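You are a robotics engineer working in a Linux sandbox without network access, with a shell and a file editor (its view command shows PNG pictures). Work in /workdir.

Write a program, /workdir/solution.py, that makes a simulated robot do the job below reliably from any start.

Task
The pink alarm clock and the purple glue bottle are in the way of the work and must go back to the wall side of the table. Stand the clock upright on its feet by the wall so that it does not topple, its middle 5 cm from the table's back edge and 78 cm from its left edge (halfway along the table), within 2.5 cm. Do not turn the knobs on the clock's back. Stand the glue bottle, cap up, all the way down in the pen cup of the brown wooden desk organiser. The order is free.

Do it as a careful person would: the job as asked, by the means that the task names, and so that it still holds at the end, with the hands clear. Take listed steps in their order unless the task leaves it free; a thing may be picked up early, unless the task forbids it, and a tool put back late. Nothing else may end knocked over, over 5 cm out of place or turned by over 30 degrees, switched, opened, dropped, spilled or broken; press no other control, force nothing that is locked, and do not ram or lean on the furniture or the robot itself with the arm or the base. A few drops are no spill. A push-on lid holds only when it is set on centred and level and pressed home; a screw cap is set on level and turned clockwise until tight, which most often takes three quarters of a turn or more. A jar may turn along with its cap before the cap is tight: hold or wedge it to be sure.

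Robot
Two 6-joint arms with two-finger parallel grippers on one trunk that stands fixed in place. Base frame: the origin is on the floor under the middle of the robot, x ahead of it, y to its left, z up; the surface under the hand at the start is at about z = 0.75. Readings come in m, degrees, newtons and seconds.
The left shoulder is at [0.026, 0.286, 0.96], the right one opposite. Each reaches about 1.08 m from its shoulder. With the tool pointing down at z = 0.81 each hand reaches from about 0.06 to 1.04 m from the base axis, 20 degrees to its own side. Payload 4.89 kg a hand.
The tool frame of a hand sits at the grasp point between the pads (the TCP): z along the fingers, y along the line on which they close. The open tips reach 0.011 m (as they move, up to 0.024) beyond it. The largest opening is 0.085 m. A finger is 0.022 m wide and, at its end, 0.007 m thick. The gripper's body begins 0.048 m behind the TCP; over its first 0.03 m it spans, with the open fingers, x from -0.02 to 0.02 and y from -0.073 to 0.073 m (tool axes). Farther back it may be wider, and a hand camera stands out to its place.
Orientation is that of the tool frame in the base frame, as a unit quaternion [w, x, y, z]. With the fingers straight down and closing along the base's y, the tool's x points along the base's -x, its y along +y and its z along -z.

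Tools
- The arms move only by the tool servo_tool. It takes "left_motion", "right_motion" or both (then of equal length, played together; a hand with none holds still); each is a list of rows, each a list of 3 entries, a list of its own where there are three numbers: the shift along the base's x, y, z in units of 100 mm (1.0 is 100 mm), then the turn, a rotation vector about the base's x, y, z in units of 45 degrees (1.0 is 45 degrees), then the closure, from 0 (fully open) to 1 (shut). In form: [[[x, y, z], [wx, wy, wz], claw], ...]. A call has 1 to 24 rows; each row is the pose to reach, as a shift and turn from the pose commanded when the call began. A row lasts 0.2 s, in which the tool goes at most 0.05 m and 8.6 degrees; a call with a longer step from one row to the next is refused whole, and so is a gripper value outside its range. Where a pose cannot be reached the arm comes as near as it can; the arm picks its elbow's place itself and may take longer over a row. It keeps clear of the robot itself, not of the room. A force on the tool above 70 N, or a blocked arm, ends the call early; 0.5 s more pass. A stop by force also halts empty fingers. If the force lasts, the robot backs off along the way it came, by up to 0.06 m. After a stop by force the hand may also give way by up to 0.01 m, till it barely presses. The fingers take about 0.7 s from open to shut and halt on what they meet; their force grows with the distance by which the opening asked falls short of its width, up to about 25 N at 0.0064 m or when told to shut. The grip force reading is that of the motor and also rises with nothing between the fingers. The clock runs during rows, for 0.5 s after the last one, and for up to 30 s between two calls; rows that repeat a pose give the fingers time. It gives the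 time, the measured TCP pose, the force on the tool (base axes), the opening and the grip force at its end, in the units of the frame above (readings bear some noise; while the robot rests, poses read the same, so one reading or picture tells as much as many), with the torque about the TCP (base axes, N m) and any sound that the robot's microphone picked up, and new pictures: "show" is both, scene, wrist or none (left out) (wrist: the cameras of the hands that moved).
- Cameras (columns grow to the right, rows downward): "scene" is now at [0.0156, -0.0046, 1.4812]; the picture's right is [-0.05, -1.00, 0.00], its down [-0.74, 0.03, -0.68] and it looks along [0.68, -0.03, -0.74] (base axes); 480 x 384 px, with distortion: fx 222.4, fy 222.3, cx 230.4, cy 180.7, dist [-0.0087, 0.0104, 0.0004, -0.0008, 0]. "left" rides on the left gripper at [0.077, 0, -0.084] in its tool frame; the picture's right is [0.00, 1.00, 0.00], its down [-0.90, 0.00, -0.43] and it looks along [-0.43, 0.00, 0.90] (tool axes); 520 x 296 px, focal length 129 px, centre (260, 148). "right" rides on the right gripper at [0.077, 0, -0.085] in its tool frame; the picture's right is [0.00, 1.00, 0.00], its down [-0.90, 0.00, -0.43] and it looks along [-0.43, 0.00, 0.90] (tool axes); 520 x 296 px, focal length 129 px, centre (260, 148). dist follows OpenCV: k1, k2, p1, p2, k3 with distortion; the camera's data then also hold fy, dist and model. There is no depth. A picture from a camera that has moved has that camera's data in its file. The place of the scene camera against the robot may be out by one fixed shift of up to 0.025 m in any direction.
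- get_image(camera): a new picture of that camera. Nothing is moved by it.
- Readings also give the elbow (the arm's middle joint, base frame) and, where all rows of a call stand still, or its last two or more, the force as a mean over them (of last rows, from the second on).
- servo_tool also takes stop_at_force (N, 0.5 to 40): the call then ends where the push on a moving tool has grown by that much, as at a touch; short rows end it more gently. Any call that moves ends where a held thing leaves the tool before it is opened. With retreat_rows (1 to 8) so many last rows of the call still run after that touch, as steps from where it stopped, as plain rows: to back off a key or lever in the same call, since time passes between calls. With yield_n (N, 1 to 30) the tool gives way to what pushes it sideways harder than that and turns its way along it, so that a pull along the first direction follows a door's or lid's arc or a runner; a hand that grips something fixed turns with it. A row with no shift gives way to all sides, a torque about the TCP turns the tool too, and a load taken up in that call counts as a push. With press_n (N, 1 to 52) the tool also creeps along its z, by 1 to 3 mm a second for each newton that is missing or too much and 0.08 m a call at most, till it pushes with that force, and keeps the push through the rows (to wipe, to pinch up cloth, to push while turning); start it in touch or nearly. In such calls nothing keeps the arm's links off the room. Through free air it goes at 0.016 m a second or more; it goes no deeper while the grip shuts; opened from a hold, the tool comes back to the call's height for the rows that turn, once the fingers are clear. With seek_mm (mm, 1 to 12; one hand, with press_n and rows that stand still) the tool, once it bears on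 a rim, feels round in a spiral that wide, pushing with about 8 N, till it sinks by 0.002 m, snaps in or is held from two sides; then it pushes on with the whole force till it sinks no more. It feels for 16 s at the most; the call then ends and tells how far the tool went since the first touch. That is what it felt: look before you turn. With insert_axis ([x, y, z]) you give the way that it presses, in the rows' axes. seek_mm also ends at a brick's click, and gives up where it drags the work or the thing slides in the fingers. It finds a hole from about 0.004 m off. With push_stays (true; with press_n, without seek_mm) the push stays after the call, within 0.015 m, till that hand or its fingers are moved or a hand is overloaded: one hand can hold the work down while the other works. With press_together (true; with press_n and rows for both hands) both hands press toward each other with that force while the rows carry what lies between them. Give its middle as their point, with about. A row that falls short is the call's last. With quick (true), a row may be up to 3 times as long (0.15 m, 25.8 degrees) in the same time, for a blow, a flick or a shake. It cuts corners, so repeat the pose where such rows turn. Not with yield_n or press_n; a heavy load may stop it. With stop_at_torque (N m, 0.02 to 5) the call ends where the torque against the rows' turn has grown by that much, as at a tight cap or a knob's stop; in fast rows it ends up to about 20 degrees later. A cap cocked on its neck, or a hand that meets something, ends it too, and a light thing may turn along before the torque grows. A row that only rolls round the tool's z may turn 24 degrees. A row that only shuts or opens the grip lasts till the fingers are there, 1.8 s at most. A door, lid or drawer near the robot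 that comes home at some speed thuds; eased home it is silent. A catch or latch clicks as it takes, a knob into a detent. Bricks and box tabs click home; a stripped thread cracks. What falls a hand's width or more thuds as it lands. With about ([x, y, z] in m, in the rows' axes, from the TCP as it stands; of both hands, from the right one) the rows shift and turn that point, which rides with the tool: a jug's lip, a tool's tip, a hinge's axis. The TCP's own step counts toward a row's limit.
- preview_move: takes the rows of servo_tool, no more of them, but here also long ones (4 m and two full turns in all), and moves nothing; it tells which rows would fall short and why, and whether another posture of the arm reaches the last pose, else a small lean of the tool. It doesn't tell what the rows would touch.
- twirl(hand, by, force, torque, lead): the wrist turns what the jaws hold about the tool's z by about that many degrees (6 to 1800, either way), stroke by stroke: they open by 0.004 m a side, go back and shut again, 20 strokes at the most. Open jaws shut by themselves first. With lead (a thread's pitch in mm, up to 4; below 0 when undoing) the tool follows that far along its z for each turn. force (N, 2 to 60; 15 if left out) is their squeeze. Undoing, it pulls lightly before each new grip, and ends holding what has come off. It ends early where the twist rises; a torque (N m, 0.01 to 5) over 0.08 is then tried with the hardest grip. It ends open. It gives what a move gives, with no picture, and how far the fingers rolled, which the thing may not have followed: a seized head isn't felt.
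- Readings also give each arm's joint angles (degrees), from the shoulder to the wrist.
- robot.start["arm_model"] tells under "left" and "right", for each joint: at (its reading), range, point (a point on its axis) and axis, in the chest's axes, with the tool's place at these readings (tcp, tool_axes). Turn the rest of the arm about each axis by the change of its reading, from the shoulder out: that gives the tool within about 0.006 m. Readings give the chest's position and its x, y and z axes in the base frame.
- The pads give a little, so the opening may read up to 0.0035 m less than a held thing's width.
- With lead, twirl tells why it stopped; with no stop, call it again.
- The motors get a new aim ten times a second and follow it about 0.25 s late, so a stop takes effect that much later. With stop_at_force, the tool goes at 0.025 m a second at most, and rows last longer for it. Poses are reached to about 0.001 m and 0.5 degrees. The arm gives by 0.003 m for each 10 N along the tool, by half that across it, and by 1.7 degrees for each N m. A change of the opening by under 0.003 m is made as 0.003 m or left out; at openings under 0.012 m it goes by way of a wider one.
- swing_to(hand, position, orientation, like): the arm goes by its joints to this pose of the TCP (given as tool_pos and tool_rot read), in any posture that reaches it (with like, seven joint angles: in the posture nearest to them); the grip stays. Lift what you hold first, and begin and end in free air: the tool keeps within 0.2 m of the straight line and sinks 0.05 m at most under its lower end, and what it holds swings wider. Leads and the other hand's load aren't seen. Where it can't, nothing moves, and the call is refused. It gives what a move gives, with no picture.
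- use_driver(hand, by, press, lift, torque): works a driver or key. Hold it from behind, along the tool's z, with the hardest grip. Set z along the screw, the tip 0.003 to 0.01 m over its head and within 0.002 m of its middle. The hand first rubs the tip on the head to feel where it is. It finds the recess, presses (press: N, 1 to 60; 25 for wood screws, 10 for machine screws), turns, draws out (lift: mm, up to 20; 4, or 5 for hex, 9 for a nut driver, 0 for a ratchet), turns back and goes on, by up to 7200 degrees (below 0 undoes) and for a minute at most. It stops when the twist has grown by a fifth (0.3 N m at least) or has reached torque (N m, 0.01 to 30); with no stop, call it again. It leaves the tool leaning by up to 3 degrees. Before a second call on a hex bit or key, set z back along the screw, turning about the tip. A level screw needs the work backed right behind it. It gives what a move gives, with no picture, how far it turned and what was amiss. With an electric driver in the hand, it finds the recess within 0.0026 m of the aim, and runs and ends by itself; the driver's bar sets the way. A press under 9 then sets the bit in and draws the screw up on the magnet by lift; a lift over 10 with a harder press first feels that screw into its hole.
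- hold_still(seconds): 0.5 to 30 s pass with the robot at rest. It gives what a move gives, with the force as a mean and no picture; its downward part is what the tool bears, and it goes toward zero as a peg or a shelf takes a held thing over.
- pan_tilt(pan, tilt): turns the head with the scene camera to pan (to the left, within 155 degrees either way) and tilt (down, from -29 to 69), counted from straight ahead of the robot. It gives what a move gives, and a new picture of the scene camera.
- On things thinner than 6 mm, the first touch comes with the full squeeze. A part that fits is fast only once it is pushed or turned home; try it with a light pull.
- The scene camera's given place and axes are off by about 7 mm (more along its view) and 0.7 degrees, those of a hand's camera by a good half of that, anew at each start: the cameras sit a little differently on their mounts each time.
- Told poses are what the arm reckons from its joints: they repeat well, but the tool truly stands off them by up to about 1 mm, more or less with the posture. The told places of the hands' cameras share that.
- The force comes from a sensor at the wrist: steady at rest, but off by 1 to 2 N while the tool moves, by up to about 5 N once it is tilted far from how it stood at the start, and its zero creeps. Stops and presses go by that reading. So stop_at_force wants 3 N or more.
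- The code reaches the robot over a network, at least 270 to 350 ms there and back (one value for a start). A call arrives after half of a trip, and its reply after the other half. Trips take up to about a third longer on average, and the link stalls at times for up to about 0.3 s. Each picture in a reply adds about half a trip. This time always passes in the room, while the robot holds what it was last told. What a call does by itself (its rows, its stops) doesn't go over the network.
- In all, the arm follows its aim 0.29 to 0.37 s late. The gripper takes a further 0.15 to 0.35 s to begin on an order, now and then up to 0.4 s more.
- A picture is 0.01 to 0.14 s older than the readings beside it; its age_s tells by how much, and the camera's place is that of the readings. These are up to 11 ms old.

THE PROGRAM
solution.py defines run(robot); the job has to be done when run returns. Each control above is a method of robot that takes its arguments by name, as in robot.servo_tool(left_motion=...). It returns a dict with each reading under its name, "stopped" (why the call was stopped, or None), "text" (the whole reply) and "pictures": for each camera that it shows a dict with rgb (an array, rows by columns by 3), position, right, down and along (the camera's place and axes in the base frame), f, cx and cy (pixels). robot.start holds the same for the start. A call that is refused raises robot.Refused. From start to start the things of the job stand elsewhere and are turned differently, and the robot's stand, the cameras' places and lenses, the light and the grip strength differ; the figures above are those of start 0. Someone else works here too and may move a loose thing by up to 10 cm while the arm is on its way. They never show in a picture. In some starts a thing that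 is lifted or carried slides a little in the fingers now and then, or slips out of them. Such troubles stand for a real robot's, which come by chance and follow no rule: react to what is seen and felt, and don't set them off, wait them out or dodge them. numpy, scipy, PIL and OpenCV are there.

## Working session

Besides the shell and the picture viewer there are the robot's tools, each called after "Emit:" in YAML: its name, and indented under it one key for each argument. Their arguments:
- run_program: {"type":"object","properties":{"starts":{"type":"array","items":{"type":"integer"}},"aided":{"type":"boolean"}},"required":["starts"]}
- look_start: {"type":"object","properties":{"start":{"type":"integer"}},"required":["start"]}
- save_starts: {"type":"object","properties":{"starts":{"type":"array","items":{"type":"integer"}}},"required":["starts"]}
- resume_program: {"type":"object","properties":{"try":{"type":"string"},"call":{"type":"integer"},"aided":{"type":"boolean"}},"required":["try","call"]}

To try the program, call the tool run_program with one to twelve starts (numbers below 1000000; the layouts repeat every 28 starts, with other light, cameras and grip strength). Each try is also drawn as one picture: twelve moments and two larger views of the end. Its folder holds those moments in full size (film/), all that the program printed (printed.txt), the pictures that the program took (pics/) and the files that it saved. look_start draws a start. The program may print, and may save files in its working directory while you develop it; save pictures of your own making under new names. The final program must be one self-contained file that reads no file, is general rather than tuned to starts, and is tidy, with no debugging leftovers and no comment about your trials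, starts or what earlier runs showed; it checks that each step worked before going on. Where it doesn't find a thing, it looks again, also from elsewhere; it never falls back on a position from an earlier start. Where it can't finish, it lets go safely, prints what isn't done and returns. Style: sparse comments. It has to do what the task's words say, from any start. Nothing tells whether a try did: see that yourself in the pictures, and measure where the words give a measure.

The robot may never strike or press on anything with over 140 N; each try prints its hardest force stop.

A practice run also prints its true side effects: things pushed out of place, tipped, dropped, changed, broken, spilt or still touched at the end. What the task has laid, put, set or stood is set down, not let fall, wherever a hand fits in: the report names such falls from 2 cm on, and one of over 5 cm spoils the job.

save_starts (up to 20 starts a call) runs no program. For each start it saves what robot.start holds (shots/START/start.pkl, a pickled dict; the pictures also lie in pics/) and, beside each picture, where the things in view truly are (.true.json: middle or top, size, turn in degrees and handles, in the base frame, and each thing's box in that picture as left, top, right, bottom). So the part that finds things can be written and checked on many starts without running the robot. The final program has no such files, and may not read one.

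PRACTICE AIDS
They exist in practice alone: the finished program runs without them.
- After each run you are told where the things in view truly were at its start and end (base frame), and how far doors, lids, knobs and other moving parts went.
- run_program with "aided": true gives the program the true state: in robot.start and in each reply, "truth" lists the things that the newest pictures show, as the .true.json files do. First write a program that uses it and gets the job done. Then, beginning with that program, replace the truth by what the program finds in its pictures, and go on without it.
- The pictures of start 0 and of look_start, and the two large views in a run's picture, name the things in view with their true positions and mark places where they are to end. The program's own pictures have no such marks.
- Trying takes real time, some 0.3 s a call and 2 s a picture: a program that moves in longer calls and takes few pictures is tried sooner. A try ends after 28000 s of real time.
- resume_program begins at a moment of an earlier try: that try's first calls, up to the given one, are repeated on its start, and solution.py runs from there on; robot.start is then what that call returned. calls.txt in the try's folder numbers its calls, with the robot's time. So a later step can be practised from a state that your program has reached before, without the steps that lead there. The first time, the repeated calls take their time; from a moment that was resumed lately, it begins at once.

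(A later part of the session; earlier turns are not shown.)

```bash
cd /workdir; ls; ls dev runs; cat mk.sh; wc -l dev/main.py; sed -n 1,330p dev/main.py
```

```text
__pycache__
dev
mk.sh
pics
runs
shots
solution.py
start0
truth.py
dev:
ba.py
base.py
cal.pkl
collect.py
data.py
drift.py
err.py
err2.py
err3.py
fing.pkl
fing0.py
fing1.py
hook.py
kin.py
m2.py
m3.py
main.py
meas.py
mont.py
motion.py
off.py
pv.py
see.py
sh.py
shape.py
short.py
show.py
slip.py
t1.py
t_cover.py
t_search.py
vis.py
x_reach.py

runs:
003_start4
004_start4
005_start0
005_start1
005_start2
005_start3
005_start4
005_start5
006_start4
007_start0
007_start1
007_start2
007_start3
007_start5
007_start6
007_start7
007_start8
008_start4
009_start10
009_start11
009_start12
009_start13
009_start14
009_start15
009_start16
009_start17
009_start5
009_start9
010_start17
011_start17
012_start9
013_start17
014_start17
015_start17
016_start17
017_start13
017_start17
017_start3
017_start6
017_start8
018_start13
018_start17
018_start3
018_start6
019_start9
020_start14
020_start9
021_start9
#!/bin/bash
cd /workdir; cat dev/main.py "$@" > solution.py; python3 -m py_compile solution.py
755 dev/main.py
"""Stands the glue bottle in the organiser's pen cup and the alarm clock by the wall.

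A place is a 4 x 4 frame in base coordinates; a thing's z is its up, its x points away from its front.
"""
import cv2
import numpy as np
from scipy.ndimage import map_coordinates, uniform_filter
from scipy.optimize import least_squares
from scipy.spatial.transform import Rotation

TABLE_Z = 0.75
FROM_BACK, FROM_LEFT = 0.05, 0.78
FULL_OPENING = 0.085
ATTEMPTS = 8
UP = np.array([0.0, 0.0, 1.0])
SIDE = {'left': 1, 'right': -1}


class Trouble(Exception):
    pass


class Dropped(Trouble):
    pass


# Geometry

def unit(v):
    return v / np.linalg.norm(v, axis=-1, keepdims=True)


def frame(point=(0, 0, 0), yaw=0.0, pitch=0.0, turn=(0, 0, 0)):
    out = np.eye(4)
    out[:3, :3] = (Rotation.from_rotvec(turn) * Rotation.from_euler('ZY', [yaw, pitch], degrees=True)).as_matrix()
    out[:3, 3] = point
    return out


def tool(point, yaw, lean):
    """A hand that leans by so many degrees from straight down toward the heading yaw."""
    return frame(point, yaw, 180 - lean)


def placed(place, points):
    return np.asarray(points) @ place[:3, :3].T + place[:3, 3]


def moved(place, by=(0, 0, 0), turn=(0, 0, 0), back=0.0):
    out = frame(turn=turn) @ place
    out[:3, 3] = place[:3, 3] + by - back * place[:3, 2]
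    return out


def at_height(place, z):
    return moved(place, UP * (z - place[2, 3]))


def change(old, new):
    return new[:3, 3] - old[:3, 3], Rotation.from_matrix(new[:3, :3] @ old[:3, :3].T).as_rotvec()


def apart(old, new):
    shift, turn = change(old, new)
    return np.linalg.norm(shift) + 0.04 * np.linalg.norm(turn)


def tilt(place):
    return np.degrees(np.arccos(np.clip(place[2, 2], -1, 1)))


def lathe(profile, place=np.eye(4)):
    """Points on a round body, from (height, radius) pairs in mm."""
    t = np.linspace(0, 2 * np.pi, 36, endpoint=False)
    rings = [np.c_[r * np.cos(t), r * np.sin(t), np.full(len(t), z)] for z, r in profile]
    return placed(place, np.concatenate(rings) / 1000)


# Pictures

def sample(image, uv):
    return map_coordinates(image, [uv[..., 1], uv[..., 0]], order=1, mode='nearest')


class Camera:
    def __init__(self, place, picture, fix=np.zeros(6)):
        self.place = place @ frame(fix[:3], turn=fix[3:6])
        self.position = self.place[:3, 3]
        self.f, self.centre = picture['f'], np.array([picture['cx'], picture['cy']]) - 0.5
        self.size = np.array(picture['rgb'].shape[1::-1])

    def project(self, points):
        q = (points - self.position) @ self.place[:3, :3]
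        return q[..., :2] / np.maximum(q[..., 2:], 1e-3) * self.f + self.centre

    def on_level(self, uv, z):
        ray = self.place[:3, :3] @ np.r_[(uv - self.centre) / self.f, 1]
        return self.position + ray * (z - self.position[2]) / min(ray[2], -1e-3)

    def shows(self, uv):
        return ((uv > 2) & (uv < self.size - 3)).all(-1)


def camera_place(position, right, down, along):
    u, _, v = np.linalg.svd(np.c_[right, down, along])
    return frame(position, turn=Rotation.from_matrix(u @ v).as_rotvec())


class View(Camera):
    """A picture with its colour cast taken out; r and b are the logs of red and blue over green."""

    def __init__(self, picture, fix=np.zeros(6)):
        super().__init__(camera_place(*(picture[k] for k in ('position', 'right', 'down', 'along'))), picture, fix)
        red, green, blue = cv2.split(cv2.GaussianBlur(picture['rgb'].astype(np.float32), (0, 0), 0.7) + 4)
        cast = np.log(red / green) + 0.55 * np.log(blue / green)
        plain = cast[(green > 50) & (np.abs(cast) < 0.2)]
        self.green = green * np.exp(np.median(plain) / 1.55 if plain.size else 0)
        self.r, self.b = np.log(red / self.green), np.log(blue / self.green)
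        self.light = (red + self.green + blue) / 3
        self.pinkness = red - self.green + 0.55 * (blue - self.green)


FINGER_EDGES = np.array([
    [9.95, -49.0, 8.76, 9.86, -42.6, 8.7], [10.18, -42.03, 9.29, -11.81, -42.3, 9.17],
    [-11.51, -43.15, 8.98, -11.52, -43.11, -28.52], [11.88, -71.9, -58.14, 12.32, -73.97, -37.72],
    [10.08, -14.46, -48.71, 10.09, -6.74, -48.72], [10.14, -7.12, -48.93, 10.14, -0.12, -50.82],
    [6.99, -56.01, -28.17, 6.97, -55.78, -2.89]]).reshape(-1, 2, 3) / 1000
MOUNT = {hand: camera_place([0.0769, 0, z], [0, 1, 0], [-0.9025, 0, -0.4307], [-0.4307, 0, 0.9025])
         for hand, z in (('left', -0.0845), ('right', -0.0859))}


def calibrate(picture, hand):
    """How the hand's camera is off its told place, from the open fingers, and the share of their edges that agree."""
    grey = cv2.GaussianBlur(picture['rgb'].astype(np.float32).mean(2), (0, 0), 0.8) + 20
    edges = np.concatenate([FINGER_EDGES, FINGER_EDGES[:, ::-1] * [1, -1, 1]])
    t = np.linspace(0.2, 0.8, 6)[:, None]
    points = (edges[:, :1] * (1 - t) + edges[:, 1:] * t).reshape(-1, 3)
    ahead = points + 1e-3 * np.repeat(edges[:, 1] - edges[:, 0], len(t), 0)

    def outline(fix):
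        camera = Camera(MOUNT[hand], picture, fix)
        uv = camera.project(points)
        return uv, unit(camera.project(ahead) - uv)[:, ::-1] * [1, -1]

    def miss(fix):
        off = ((outline(fix)[0] - found) * normals).sum(1) + fix[6]
        return np.r_[off[clear] / 0.2, fix[3:6] / 0.006, fix[6] / 0.2]

    normals = outline(np.zeros(6))[1]
    shifts = np.mgrid[-14:15, -14:15, -14:15].reshape(3, -1).T / 1000
    uv = Camera(MOUNT[hand], picture).project(points - (shifts @ MOUNT[hand][:3, :3].T)[:, None])
    rise = np.log(sample(grey, uv + 2.5 * normals) / sample(grey, uv - 2.5 * normals))
    fix = np.r_[shifts[np.clip(rise, -0.2, 0.5).mean(1).argmax()], 0, 0, 0, 0]
    for reach in (4, 3, 2):
        uv, normals = outline(fix)
        steps = np.arange(-reach, reach + 0.01, 0.25)
        line, half = uv[:, None] + normals[:, None] * steps[:, None], 0.75 * normals[:, None]
        rise = sample(grey, line + half) - sample(grey, line - half)
        weight = np.clip(rise - 0.7 * rise.max(1, keepdims=True), 0, None) + 1e-9
        found = uv + normals * (weight @ steps / weight.sum(1))[:, None]
        clear = (rise.max(1) > 6) & (uv[:, 1] < len(grey) - 4)
        fix = least_squares(miss, fix, loss='soft_l1', x_scale=[1e-3] * 6 + [0.1]).x
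    return fix[:6], (np.abs(miss(fix)[:-4]) < 2.5).sum() / len(points)


def table_edge(view, axis, across, along):
    """Where, within across, the warm wood gives way to something plain along a base axis; None if nowhere."""
    u, v = np.arange(*across, 0.001), np.arange(*along, 0.002)
    grid = np.meshgrid(u, v, indexing='ij')
    uv = view.project(np.dstack([grid[axis], grid[1 - axis], np.full(grid[0].shape, TABLE_Z)]))

    def mean(values, first, last):
        return np.roll(uniform_filter(values, (last - first + 1, 5)), -(first + last) // 2, 0)

    def spread(values, first, last):
        return np.sqrt(np.abs(mean(values ** 2, first, last) - mean(values, first, last) ** 2))

    warmth, light = sample(view.r - view.b, uv), np.log(sample(view.light, uv))
    usable = view.shows(uv) & (light > 3.8) & (np.abs(sample(view.r + 0.55 * view.b, uv)) < 0.15)
    edge = ((mean(usable * 1.0, -20, 40) > 0.99) & (mean(warmth, -20, -4) > 0.2)
            & (spread(warmth, 10, 40) < 0.035) & (spread(light, -20, 20) < 0.15))
    votes = (np.clip(mean(warmth, -12, -2) - mean(warmth, 2, 12) - 0.04, 0, 0.2) * edge).sum(1)
    votes[:20] = votes[-40:] = 0
    if votes.max() < 0.5:
        return None
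    weight = np.clip(votes - 0.6 * votes.max(), 0, None) * (np.abs(u - u[votes.argmax()]) < 0.01)
    return weight @ u / weight.sum()


# Things

class Thing:
    """A union of convex parts whose outline is matched to pictures."""

    face = None

    def hulls(self, view, place):
        parts = list(self.parts)
        facing = unit(view.position - place[:3, 3]) @ place[:3, 0]
        if self.face is not None and abs(facing) > 0.3:
            parts.append(self.face * [-np.sign(facing), 1, 1])
        hulls = []
        for part in parts:
            uv = view.project(placed(place, part))
            corners = cv2.convexHull(uv.astype(np.float32), returnPoints=False)[:, 0]
            hulls.append((part[corners], uv[corners]))
        return hulls

    def outline(self, view, place):
        """Points of the thing on its outline in the view, and the outward directions there."""
        hulls, solid = self.hulls(view, place), len(self.parts)
        sides = [np.roll(uv, -1, 0) - uv + 1e-9 for _, uv in hulls]
        outward = [unit(side)[:, ::-1] * [1, -1] for side in sides]
        points, normals = [], []
        for i, (part, uv) in enumerate(hulls):
            length = np.r_[0, np.cumsum(np.linalg.norm(sides[i], axis=1))]
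            at = np.interp(np.arange(0, length[-1], max(1.5, length[-1] / 150)), length, np.arange(len(length)))
            k, t = at.astype(int), (at % 1)[:, None]
            here = uv[k] + sides[i][k] * t
            free = view.shows(here)
            for j in range(solid):
                if j != i < solid:
                    free &= ((here[:, None] - hulls[j][1]) * outward[j]).sum(2).max(1) > 1.5
            points.append((part[k] * (1 - t) + np.roll(part, -1, 0)[k] * t)[free])
            normals.append(outward[i][k][free] * (1 if i < solid else -1))
        return np.concatenate(points), np.concatenate(normals)

    def edges(self, view, place, reach):
        """The outline's points that have an edge within reach pixels, with those edges."""
        points, normals = self.outline(view, place)
        uv = view.project(placed(place, points))
        steps = np.arange(-reach - 1.5, reach + 1.6, 0.25)
        line, half = uv[:, None] + normals[:, None] * steps[:, None], 0.75 * normals[:, None]
        contrast = self.contrast(view)
        fall = sample(contrast, line - half) - sample(contrast, line + half)
        inside = sample(self.colour(view) * 1.0, line - 2.5 * half) > 0.3
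        peak = (fall * inside * (np.abs(steps) <= reach)).argmax(1)
        height = fall[np.arange(len(peak)), peak]
        weight = np.clip(fall - 0.6 * height[:, None], 0, None) * (np.abs(steps - steps[peak, None]) <= 1.5) + 1e-9
        found = uv + normals * (weight @ steps / weight.sum(1))[:, None]
        good = (peak > 0) & (height > 3)
        return points[good], normals[good], found[good], len(points)

    def fit(self, views, guess, slack):
        """The place near guess whose outline lies on the edges, and the share of the outline that does.

        slack tells how far it may shift along (m) and turn about (rad) the base's axes.
        """
        def place(x):
            return moved(guess, *np.split(x * slack, 2))

        def miss(x):
            at = place(x)
            return np.concatenate([((view.project(placed(at, points)) - found) * normals).sum(1)
                                   for view, (points, normals, found, _) in zip(views, seen)])

        x = np.zeros(6)
        for reach in (6, 4, 3, 2, 1.5, 1.5):
            seen = [self.edges(view, place(x), reach) for view in views]
            for _ in range(3):
                off = miss(x)
                slope = np.array([miss(x + d) - off for d in np.eye(6) * 1e-3]) * 1e3
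                weighted = slope / (1 + (off / (0.3 * reach)) ** 2)
                x = x - np.linalg.solve(weighted @ slope.T + np.eye(6), weighted @ off + x)
        close = max(1, 0.0012 * views[-1].f / np.linalg.norm(views[-1].position - guess[:3, 3]))
        return place(x), (np.abs(miss(x)) < close).sum() / max(1, sum(s[3] for s in seen))

    def cover(self, view, place, above=0.0):
        """The share of the outline, from the height above on, that has the thing's colour just inside it."""
        points, normals = self.outline(view, place)
        points = placed(place, points)
        depth = max(1.5, 0.004 * view.f / np.linalg.norm(view.position - place[:3, 3]))
        inside = (view.project(points) - depth * normals)[points[:, 2] > above]
        return sample(self.colour(view) * 1.0, inside).sum() / max(10, len(inside))

    def slack(self, place):
        if tilt(place) < 20:
            return np.array([0.01, 0.01, 0.0005, 0.003, 0.003, 0.15])
        return np.array([0.01, 0.01, 0.004, 0.1, 0.1, 0.15])

    def pattern(self, view, place):
        """Weights that reward the thing's colour inside its outline and punish it around, and their corner."""
        hulls = [uv for _, uv in self.hulls(view, place)]
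        rim = int(np.clip(np.sqrt(cv2.contourArea(hulls[0].astype(np.float32))) / 5, 3, 12))
        corner = np.floor(np.concatenate(hulls).min(0)).astype(int) - rim
        size = np.ceil(np.concatenate(hulls).max(0)).astype(int) + rim + 1 - corner
        if (size > view.size).any():
            return None, corner
        inside = np.zeros(size[::-1], np.uint8)
        for i, uv in enumerate(hulls):
            cv2.fillConvexPoly(inside, np.round((uv - corner) * 16).astype(np.int32), int(i < len(self.parts)), shift=4)
        around = cv2.dilate(inside, np.ones((2 * rim + 1,) * 2, np.uint8)) - inside
        return np.float32(inside / max(1, inside.sum()) - around / max(1, around.sum())), corner

    def match(self, view, mask, place, roam):
        """The best score of the pattern within roam pixels of place, and where that is."""
        weights, corner = self.pattern(view, place)
        if weights is None:
            return -1.0, place
        size = np.array(weights.shape[::-1]) + 2 * roam
        window = cv2.warpAffine(mask, np.float32(np.c_[np.eye(2), roam - corner]), tuple(map(int, size)))
        _, score, _, best = cv2.minMaxLoc(cv2.matchTemplate(window, weights, cv2.TM_CCORR))
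        point = view.on_level(view.project(place[:3, 3]) + best - roam, place[2, 3])
        return score, moved(place, point - place[:3, 3])

    def search(self, view, near=None):
        """The resting place that best explains a patch of the thing's colour; None if none does."""
        mask = np.float32(self.patch(view))
        _, _, stats, middles = cv2.connectedComponentsWithStats(np.uint8(mask))
        guesses = []
        for (*_, width, height, area), middle in zip(stats[1:], middles[1:]):
            point = view.on_level(middle, self.rests[0][2, 3])
            if not 0.1 < point[0] < 1.3 or (near is not None and np.linalg.norm(point - near[:3, 3]) > 0.25):
                continue
            if area < (0.025 * view.f / np.linalg.norm(point - view.position)) ** 2:
                continue
            for rest in self.rests:
                place = moved(rest, view.on_level(middle, rest[2, 3]) - rest[:3, 3])
                place = self.match(view, mask, place, int(max(width, height) // 2 + 2))[1]
                guesses.append(self.match(view, mask, place, 3))
        guesses.sort(key=lambda guess: -guess[0])
        standing = [place for _, place in guesses if tilt(place) < 20]
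        lying = [place for _, place in guesses if tilt(place) >= 20]
        best, best_score = None, 0.45
        for guess in standing[:3] + lying[:3]:
            place, agreement = self.fit([view], guess, self.slack(guess))
            score = (self.match(view, mask, place, 0)[0] + agreement) / 2 - 0.05 * (tilt(guess) >= 20)
            if score > best_score:
                best, best_score = place, score
        return best
```

```bash
cd /workdir; sed -n 330,900p dev/main.py
```

```text
        return best


class Bottle(Thing):
    name = 'the glue bottle'
    height, carry_height, ajar = 0.068, 0.165, 0.055
    parts = [lathe([(-67.6, 12.8), (-65.6, 14.75), (32, 14.75), (39.3, 12.6), (46.6, 8.5)]),
             lathe([(46.6, 7.8), (63.3, 7.8), (76, 4.2)])]
    rests = [frame(UP * (TABLE_Z + height))] + [frame(UP * (TABLE_Z + 0.015), yaw, 90) for yaw in range(0, 360, 15)]

    def colour(self, view):
        return (view.r + 0.55 * view.b > 0.2) & (view.r < 0.8)

    def patch(self, view):
        mauve = np.uint8(self.colour(view) & (view.r < 0.68) & (view.b > -0.45 * view.r))
        return cv2.morphologyEx(mauve, cv2.MORPH_OPEN, np.ones((3, 3), np.uint8))

    def contrast(self, view):
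        return view.pinkness - 0.7 * view.green

    def grips(self, place):
        # The tips go just past the axis and just below the shoulder, to stay clear of the cup's rim and the pens.
        for spin in range(-105, 106, 15):
            for lean in (45, 35, 55):
                yield Grip(place @ frame(yaw=spin), moved(tool([0.006, 0, 0.033], 0, lean), back=0.022),
                           width=0.03, squeeze=0.03, cost=abs(lean - 45) / 8)


class Clock(Thing):
    name = 'the alarm clock'
    height, carry_height, ajar = 0.061, 0.08, FULL_OPENING
    middle = np.array([0.003, 0, 0])
    dome = [(0, 18.5), (4.7, 17.4), (8.7, 14.2), (11.8, 9.3), (13.4, 3.2)]
    parts = [lathe([(-24, 37.7), (-23.1, 39.8), (-21, 40.7), (19, 37.5), (21, 35.5)], frame(pitch=90)),
             lathe(dome, frame([-0.0011, 0.0232, 0.0359], 90, 31)),
             lathe(dome, frame([-0.0011, -0.0232, 0.0359], -90, 31))]
    face = lathe([(-21.2, 31.3)], frame(pitch=90))
    rests = ([frame(UP * (TABLE_Z + 0.061), yaw) for yaw in range(-90, 90, 15)]
             + [frame(UP * (TABLE_Z + 0.03), yaw, 90) for yaw in range(0, 360, 15)])

    def colour(self, view):
        return (view.r > 0.5) & (view.b > 0.16 * view.r)

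    patch = colour

    def contrast(self, view):
        return view.pinkness

    def grips(self, place):
        # Standing, it is taken lightly by the bells; lying, firmly by the case. Both are far from the knobs.
        point, squeeze = ([0.003, 0, 0.0255], 0.004) if tilt(place) < 20 else ([-0.006, 0, 0.003], 0.08)
        for spin in (0, 180):
            for lean in (50, 42, 34, 58):
                yield Grip(place @ frame(yaw=spin), tool(point, 0, lean),
                           width=0.0825, squeeze=squeeze, cost=abs(lean - 50) / 8)


class Organiser(Thing):
    name = 'the desk organiser'
    parts = [np.array([[x, y, z] for x in (-28.5, 30) for y in (-74.8, 73.6) for z in (-46, 46.5)]) / 1000]
    rests = [frame(UP * (TABLE_Z + 0.046), yaw) for yaw in range(-60, 61, 15)]
    cup_floor = np.array([0, 0.0465, -0.042])

    def colour(self, view):
        return (view.r > 0.25) & (view.b < -0.7 * view.r) & (view.green < 75)

    patch = colour

    def contrast(self, view):
        return -view.light


BOTTLE, CLOCK, ORGANISER = Bottle(), Clock(), Organiser()


class Grip:
    """A way to take a thing: the hand's place, and held, the thing's place in the hand."""

    def __init__(self, place, hand, width, squeeze, cost):
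        hand = place @ hand
        tip = placed(hand, [[x, 0, 0.024] for x in (-0.011, 0.011)])[:, 2].min()
        self.hand = moved(hand, UP * max(0, TABLE_Z + 0.003 - tip))
        self.held = np.linalg.inv(self.hand) @ place
        self.width, self.squeeze = width, squeeze
        self.cost = cost + 10 * abs(hand[2, 1])
        self.possible = hand[2, 2] < -0.45 and abs(hand[2, 1]) < 0.5

    def hand_for(self, place):
        return place @ np.linalg.inv(self.held)


# Arms

class Arm:
    def __init__(self, robot, hand):
        self.robot, self.hand = robot, hand
        self.asked, self.holding = FULL_OPENING, None
        self.fix, self.fix_quality = np.zeros(6), 0.5
        self.shoulder = np.array([0.06, 0.42 * SIDE[hand], 0.96])
        self.rest = tool([0.7, 0.52 * SIDE[hand], 1.1], 0, 45)
        self.read(robot.start)

    def read(self, reply):
        w, *v = reply[self.hand + '_tool_rot']
        self.place = frame(reply[self.hand + '_tool_pos'], turn=Rotation.from_quat([*v, w]).as_rotvec())
        self.opening = reply[self.hand + '_opening']

    def path(self, places, step, swing):
        path, last = [], self.place
        for place in places:
            shift, turn = change(last, place)
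            n = int(np.ceil(max(1, np.linalg.norm(shift) / step, np.degrees(np.linalg.norm(turn)) / swing)))
            path += [moved(last, shift * k / n, turn * k / n) for k in range(1, n + 1)]
            last = place
        return path

    def rows(self, path):
        claw = float(np.clip(1 - self.asked / FULL_OPENING, 0, 1))
        changes = [change(self.place, place) for place in path]
        return {self.hand + '_motion': [[(shift * 10).tolist(), (turn * 4 / np.pi).tolist(), claw]
                                        for shift, turn in changes]}

    def reaches(self, *places):
        try:
            return 'fall short' not in self.robot.preview_move(**self.rows(self.path(places, 1.0, 60)))['text']
        except self.robot.Refused:
            return False

    def send(self, path, **options):
        try:
            reply = self.robot.servo_tool(**self.rows(path), **options)
        except self.robot.Refused as error:
            raise Trouble(f'a move was refused: {error}')
        self.read(reply)
        if self.holding and ('left the tool' in (reply['stopped'] or '') or self.opening < self.least_opening):
            self.holding = None
            raise Dropped('it slipped out of the fingers')
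        return reply['stopped']

    def go(self, *places, step=0.04, touch=None):
        """Moves through the places; with touch (N), tells whether a touch ended the move."""
        path = self.path(places, step, 7)
        for first in range(0, len(path), 24):
            piece = path[first:first + 24]
            stopped = self.send(piece, **({'stop_at_force': touch} if touch else {}))
            if stopped and touch:
                return True
            if stopped or apart(self.place, piece[-1]) > 0.012:
                raise Trouble('the arm could not finish a move')
        return False

    def open(self, opening=FULL_OPENING):
        self.asked, self.holding = opening, None
        self.send([self.place] * 3)

    def take(self, grip):
        self.asked = grip.width - grip.squeeze
        self.send([self.place] * 3)
        self.least_opening = grip.width - min(0.006, 0.7 * grip.squeeze)
        if not self.least_opening < self.opening < grip.width + 0.004:
            raise Trouble('the fingers did not close on it')
        self.holding = grip

    def look(self):
        picture = self.robot.get_image(camera=self.hand)['pictures'][self.hand]
        if self.fix_quality < 0.97 and self.opening > FULL_OPENING - 0.001:
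            fix, quality = calibrate(picture, self.hand)
            if quality > self.fix_quality:
                self.fix, self.fix_quality = fix, quality
        return View(picture, self.fix)

    def park(self):
        if apart(self.place, self.rest) > 0.01:
            self.go(at_height(self.place, max(self.place[2, 3], 1.03)), self.rest)

    def strain(self, hand):
        """How awkward a place of the hand is: the wrist likes to be ahead of the trunk at half stretch."""
        wrist = placed(hand, [0.1, 0, -0.242])
        return ((np.linalg.norm(wrist - self.shoulder) - 0.55) / 0.2) ** 2 + 20 * max(0, 0.2 - wrist[0])


# The job

class Job:
    def __init__(self, robot):
        self.robot = robot
        self.arms = [Arm(robot, hand) for hand in SIDE]
        self.places = {}

    def park(self):
        for arm in self.arms:
            arm.park()

    def prepare(self):
        self.park()
        for arm in self.arms:
            arm.look()
        self.locate(CLOCK)

    def views(self):
        """Looks from one place after another, for as long as the caller goes on asking."""
        self.park()
        for pan, down in ((0, 47), (20, 55), (-20, 55)):
            yield View(self.robot.pan_tilt(pan=pan, tilt=down)['pictures']['scene'])
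        for arm in self.arms:
            for x, y in ((0.45, 0.35), (0.45, 0.05), (0.8, 0.05), (0.8, 0.35)):
                lookout = tool([x, y * SIDE[arm.hand], 1.05], 0, 0)
                if arm.reaches(lookout):
                    arm.go(lookout)
                    yield arm.look()
            arm.park()

    def locate(self, thing):
        for view in self.views():
            place = thing.search(view)
            if place is not None:
                self.places[thing] = place
                return place
        raise Trouble(f'{thing.name} was not found')

    def clock_goal(self):
        """Measures the table's left edge, then its back edge where the clock is to stand."""
        arm = self.arms[0]
        self.park()

        def measure(lookouts, axis, across, along):
            for lookout in lookouts:
                if arm.reaches(lookout):
                    arm.go(lookout)
                    edge = table_edge(arm.look(), axis, across, along)
                    if edge is not None:
                        return edge
            raise Trouble("the table's edge was not found")

        left = measure([tool([x, y, 1.03], 0, 10) for x, y in ((0.7, 0.75), (0.6, 0.9), (0.6, 0.6))],
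                       1, (0.4, 1.2), (0.45, 1.0))
        y = left - FROM_LEFT
        back = measure([tool([x, y + aside, 1.0], 0, 25) for x, aside in ((0.85, 0), (0.85, 0.55), (0.75, 0.3))],
                       0, (0.8, 1.3), (y - 0.4, left))
        return np.array([back - FROM_BACK, y, TABLE_Z + CLOCK.height])

    def plan(self, thing, place, goal):
        """The arm and the grip that take the thing from place to goal most easily."""
        others = [other[:2, 3] for key, other in self.places.items() if key is not thing]

        def cost(option):
            arm, grip = option
            hand = placed(grip.hand, [[0, 0, 0.02], [0.04, 0, -0.06], [0.077, 0, -0.1], [0.077, 0, -0.16]])[:, :2]
            crowding = sum(max(0, 0.11 - np.linalg.norm(hand - other, axis=1).min()) for other in others)
            swing = np.linalg.norm(change(grip.hand, grip.hand_for(goal))[1])
            return grip.cost + arm.strain(grip.hand) + arm.strain(grip.hand_for(goal)) + swing + 100 * crowding

        options = [(arm, grip) for arm in self.arms for grip in thing.grips(place) if grip.possible]
        for arm, grip in sorted(options, key=cost)[:60]:
            for other in self.arms:
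                if other is not arm:
                    other.park()
            if arm.reaches(*self.approach(grip), *self.route(thing, grip, goal), grip.hand_for(goal)):
                return arm, grip
        raise Trouble('it is out of reach')

    @staticmethod
    def approach(grip):
        return moved(grip.hand, UP * 0.1, back=0.07), moved(grip.hand, back=0.065), grip.hand

    @staticmethod
    def route(thing, grip, goal):
        """Up, upright, and across to just short of the goal."""
        above = moved(grip.hand_for(goal), UP * thing.carry_height)
        lifted = at_height(grip.hand, max(above[2, 3], grip.hand[2, 3] + 0.03))
        upright = np.cross((lifted @ grip.held)[:3, 2], UP)
        upright *= np.radians(tilt(lifted @ grip.held)) / max(np.linalg.norm(upright), 1e-9)
        return lifted, moved(lifted, turn=upright), moved(above, -0.07 * goal[:3, 0])

    @staticmethod
    def same_grip(thing, place, grip):
        return min(thing.grips(place), key=lambda new: apart(grip.hand, new.hand))

    def pick(self, thing, place, goal):
        """Takes the thing, looking anew at each stage of the approach, and carries it to just short of the goal."""
        for _ in range(4):
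            arm, planned = self.plan(thing, place, goal)
            arm.go(self.approach(planned)[0])
            above = arm.look()
            place = thing.search(above, near=place)
            if place is None:
                raise Trouble('it is no longer where it was seen')
            grip = self.same_grip(thing, place, planned)
            if apart(planned.hand, grip.hand) < 0.035:
                break
        else:
            raise Trouble('its place stays unclear')
        arm.open(thing.ajar)
        arm.go(self.approach(grip)[1], step=0.03)
        near = arm.look()
        place = thing.fit([above, near], place, thing.slack(place))[0]
        self.confirm(thing, near, place)
        grip = self.same_grip(thing, place, grip)
        arm.go(*self.approach(grip)[1:], step=0.012)
        self.confirm(thing, arm.look(), place)
        arm.take(grip)
        lifted, *onward = self.route(thing, grip, goal)
        arm.go(lifted, step=0.025)
        arm.go(*onward)
        return arm, grip

    @staticmethod
    def confirm(thing, view, place):
        seen = thing.fit([view], place, thing.slack(place))[0]
        if thing.cover(view, seen) < 0.6 or np.linalg.norm(change(place, seen)[0]) > 0.006:
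            raise Trouble('it has been moved')

    @staticmethod
    def see_held(thing, arm, view):
        """Measures how the thing now sits in the fingers."""
        grip = arm.holding
        place = thing.fit([view], arm.place @ grip.held, np.array([0.005] * 3 + [0.06] * 3))[0]
        if thing.cover(view, place) < 0.6:
            raise Trouble('it does not sit in the fingers as it should')
        grip.held = np.linalg.inv(arm.place) @ place

    @staticmethod
    def lower(arm, goal, force):
        """Lowers the held thing on to goal by touch; tells by how much it stopped short."""
        hand = arm.holding.hand_for(goal)
        if not (arm.go(moved(hand, UP * 0.015), step=0.005, touch=force)
                or arm.go(moved(hand, UP * -0.012), step=0.0025, touch=force)):
            raise Trouble('nothing was felt under it')
        return arm.place[2, 3] - hand[2, 3]

    @staticmethod
    def let_go(arm, opening):
        arm.open(opening)
        arm.go(moved(arm.place, back=0.07), step=0.012)
        arm.open()

    def put_bottle(self):
        def seat(organiser, spot=(0.001, 0.005)):
            # The pens take up the front and the right of the cup.
            return organiser @ frame(ORGANISER.cup_floor + [*spot, BOTTLE.height], yaw=-15)

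        organiser = self.locate(ORGANISER)
        arm, grip = self.pick(BOTTLE, self.locate(BOTTLE), seat(organiser))
        organiser = ORGANISER.search(arm.look(), near=organiser)
        if organiser is None:
            raise Trouble('the organiser is no longer where it was seen')
        for spot in ((0.001, 0.005), (0.001, 0.005), (0.0, 0.002), (0.003, 0.007), (-0.002, 0.006), (0.004, 0.003)):
            arm.go(moved(grip.hand_for(seat(organiser, spot)), UP * 0.148), step=0.02)
            view = arm.look()
            self.see_held(BOTTLE, arm, view)
            organiser, agreement = ORGANISER.fit([view], organiser, ORGANISER.slack(organiser))
            if agreement < 0.35:
                raise Trouble('the organiser has been moved')
            goal = seat(organiser, spot)
            arm.go(moved(grip.hand_for(goal), UP * 0.14), step=0.01)
            if self.lower(arm, goal, 4) < 0.008:
                break
            arm.go(moved(grip.hand_for(goal), UP * 0.14), step=0.015)
        else:
            raise Trouble('it does not go down into the cup')
        self.let_go(arm, 0.038)
        place, agreement = BOTTLE.fit([arm.look()], goal, np.array([0.002, 0.002, 0.01, 0.03, 0.03, 0.001]))
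        self.places[BOTTLE] = place
        if agreement < 0.15 or place[2, 3] > goal[2, 3] + 0.008:
            raise Trouble('it is not seen all the way down in the cup')

    def put_clock(self):
        middle = self.clock_goal()

        def stand(spot=(0.01, 0.004)):
            # A little toward the wall, the feet stay clear of what lies in front.
            return frame(middle - CLOCK.middle + [*spot, 0])

        arm, grip = self.pick(CLOCK, self.locate(CLOCK), stand())
        for spot in ((0.01, 0.004), (0.015, 0), (0.01, 0.004), (0.003, -0.002), (0.012, 0.011)):
            goal = stand(spot)
            for height in (0.07, 0.05):
                arm.go(moved(grip.hand_for(goal), UP * height), step=0.015)
                self.see_held(CLOCK, arm, arm.look())
            arm.go(moved(grip.hand_for(goal), UP * 0.045), step=0.01)
            if self.lower(arm, goal, 3.5) < 0.004:
                break
        else:
            raise Trouble('there is no free spot for its feet')
        self.let_go(arm, FULL_OPENING)
        place, agreement = CLOCK.fit([arm.look()], goal, np.array([0.01, 0.01, 0.003, 0.05, 0.05, 0.15]))
        self.places[CLOCK] = place
        if agreement < 0.4 or tilt(place) > 6 or np.linalg.norm((placed(place, CLOCK.middle) - middle)[:2]) > 0.021:
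            raise Trouble('it is not seen upright at its place')

    def recover(self):
        """Sets down what is still held where it was taken, and brings the hands clear."""
        for arm in self.arms:
            grip = arm.holding
            try:
                if grip:
                    over = at_height(grip.hand, 1.04)
                    arm.go(at_height(arm.place, 1.04), over, moved(grip.hand, UP * 0.03), step=0.03)
                    arm.go(moved(grip.hand, UP * -0.01), step=0.004, touch=4)
            except Trouble:
                pass
            try:
                if arm.place[2, 3] < 1.0:
                    self.let_go(arm, min(FULL_OPENING, max(arm.asked, arm.opening + 0.01)))
                arm.open()
                arm.park()
            except Trouble:
                pass

    def attempt(self, step, what):
        for _ in range(ATTEMPTS):
            try:
                return step()
            except Trouble as trouble:
                reason = trouble
                print(f'{what}: {reason}')
            self.recover()
        print(f'Not done: {what} ({reason}).')


def run(robot):
    job = Job(robot)
    job.attempt(job.prepare, 'getting ready')
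    job.attempt(job.put_bottle, 'standing the glue bottle in the pen cup')
    job.attempt(job.put_clock, 'standing the alarm clock by the wall')
    job.recover()
```

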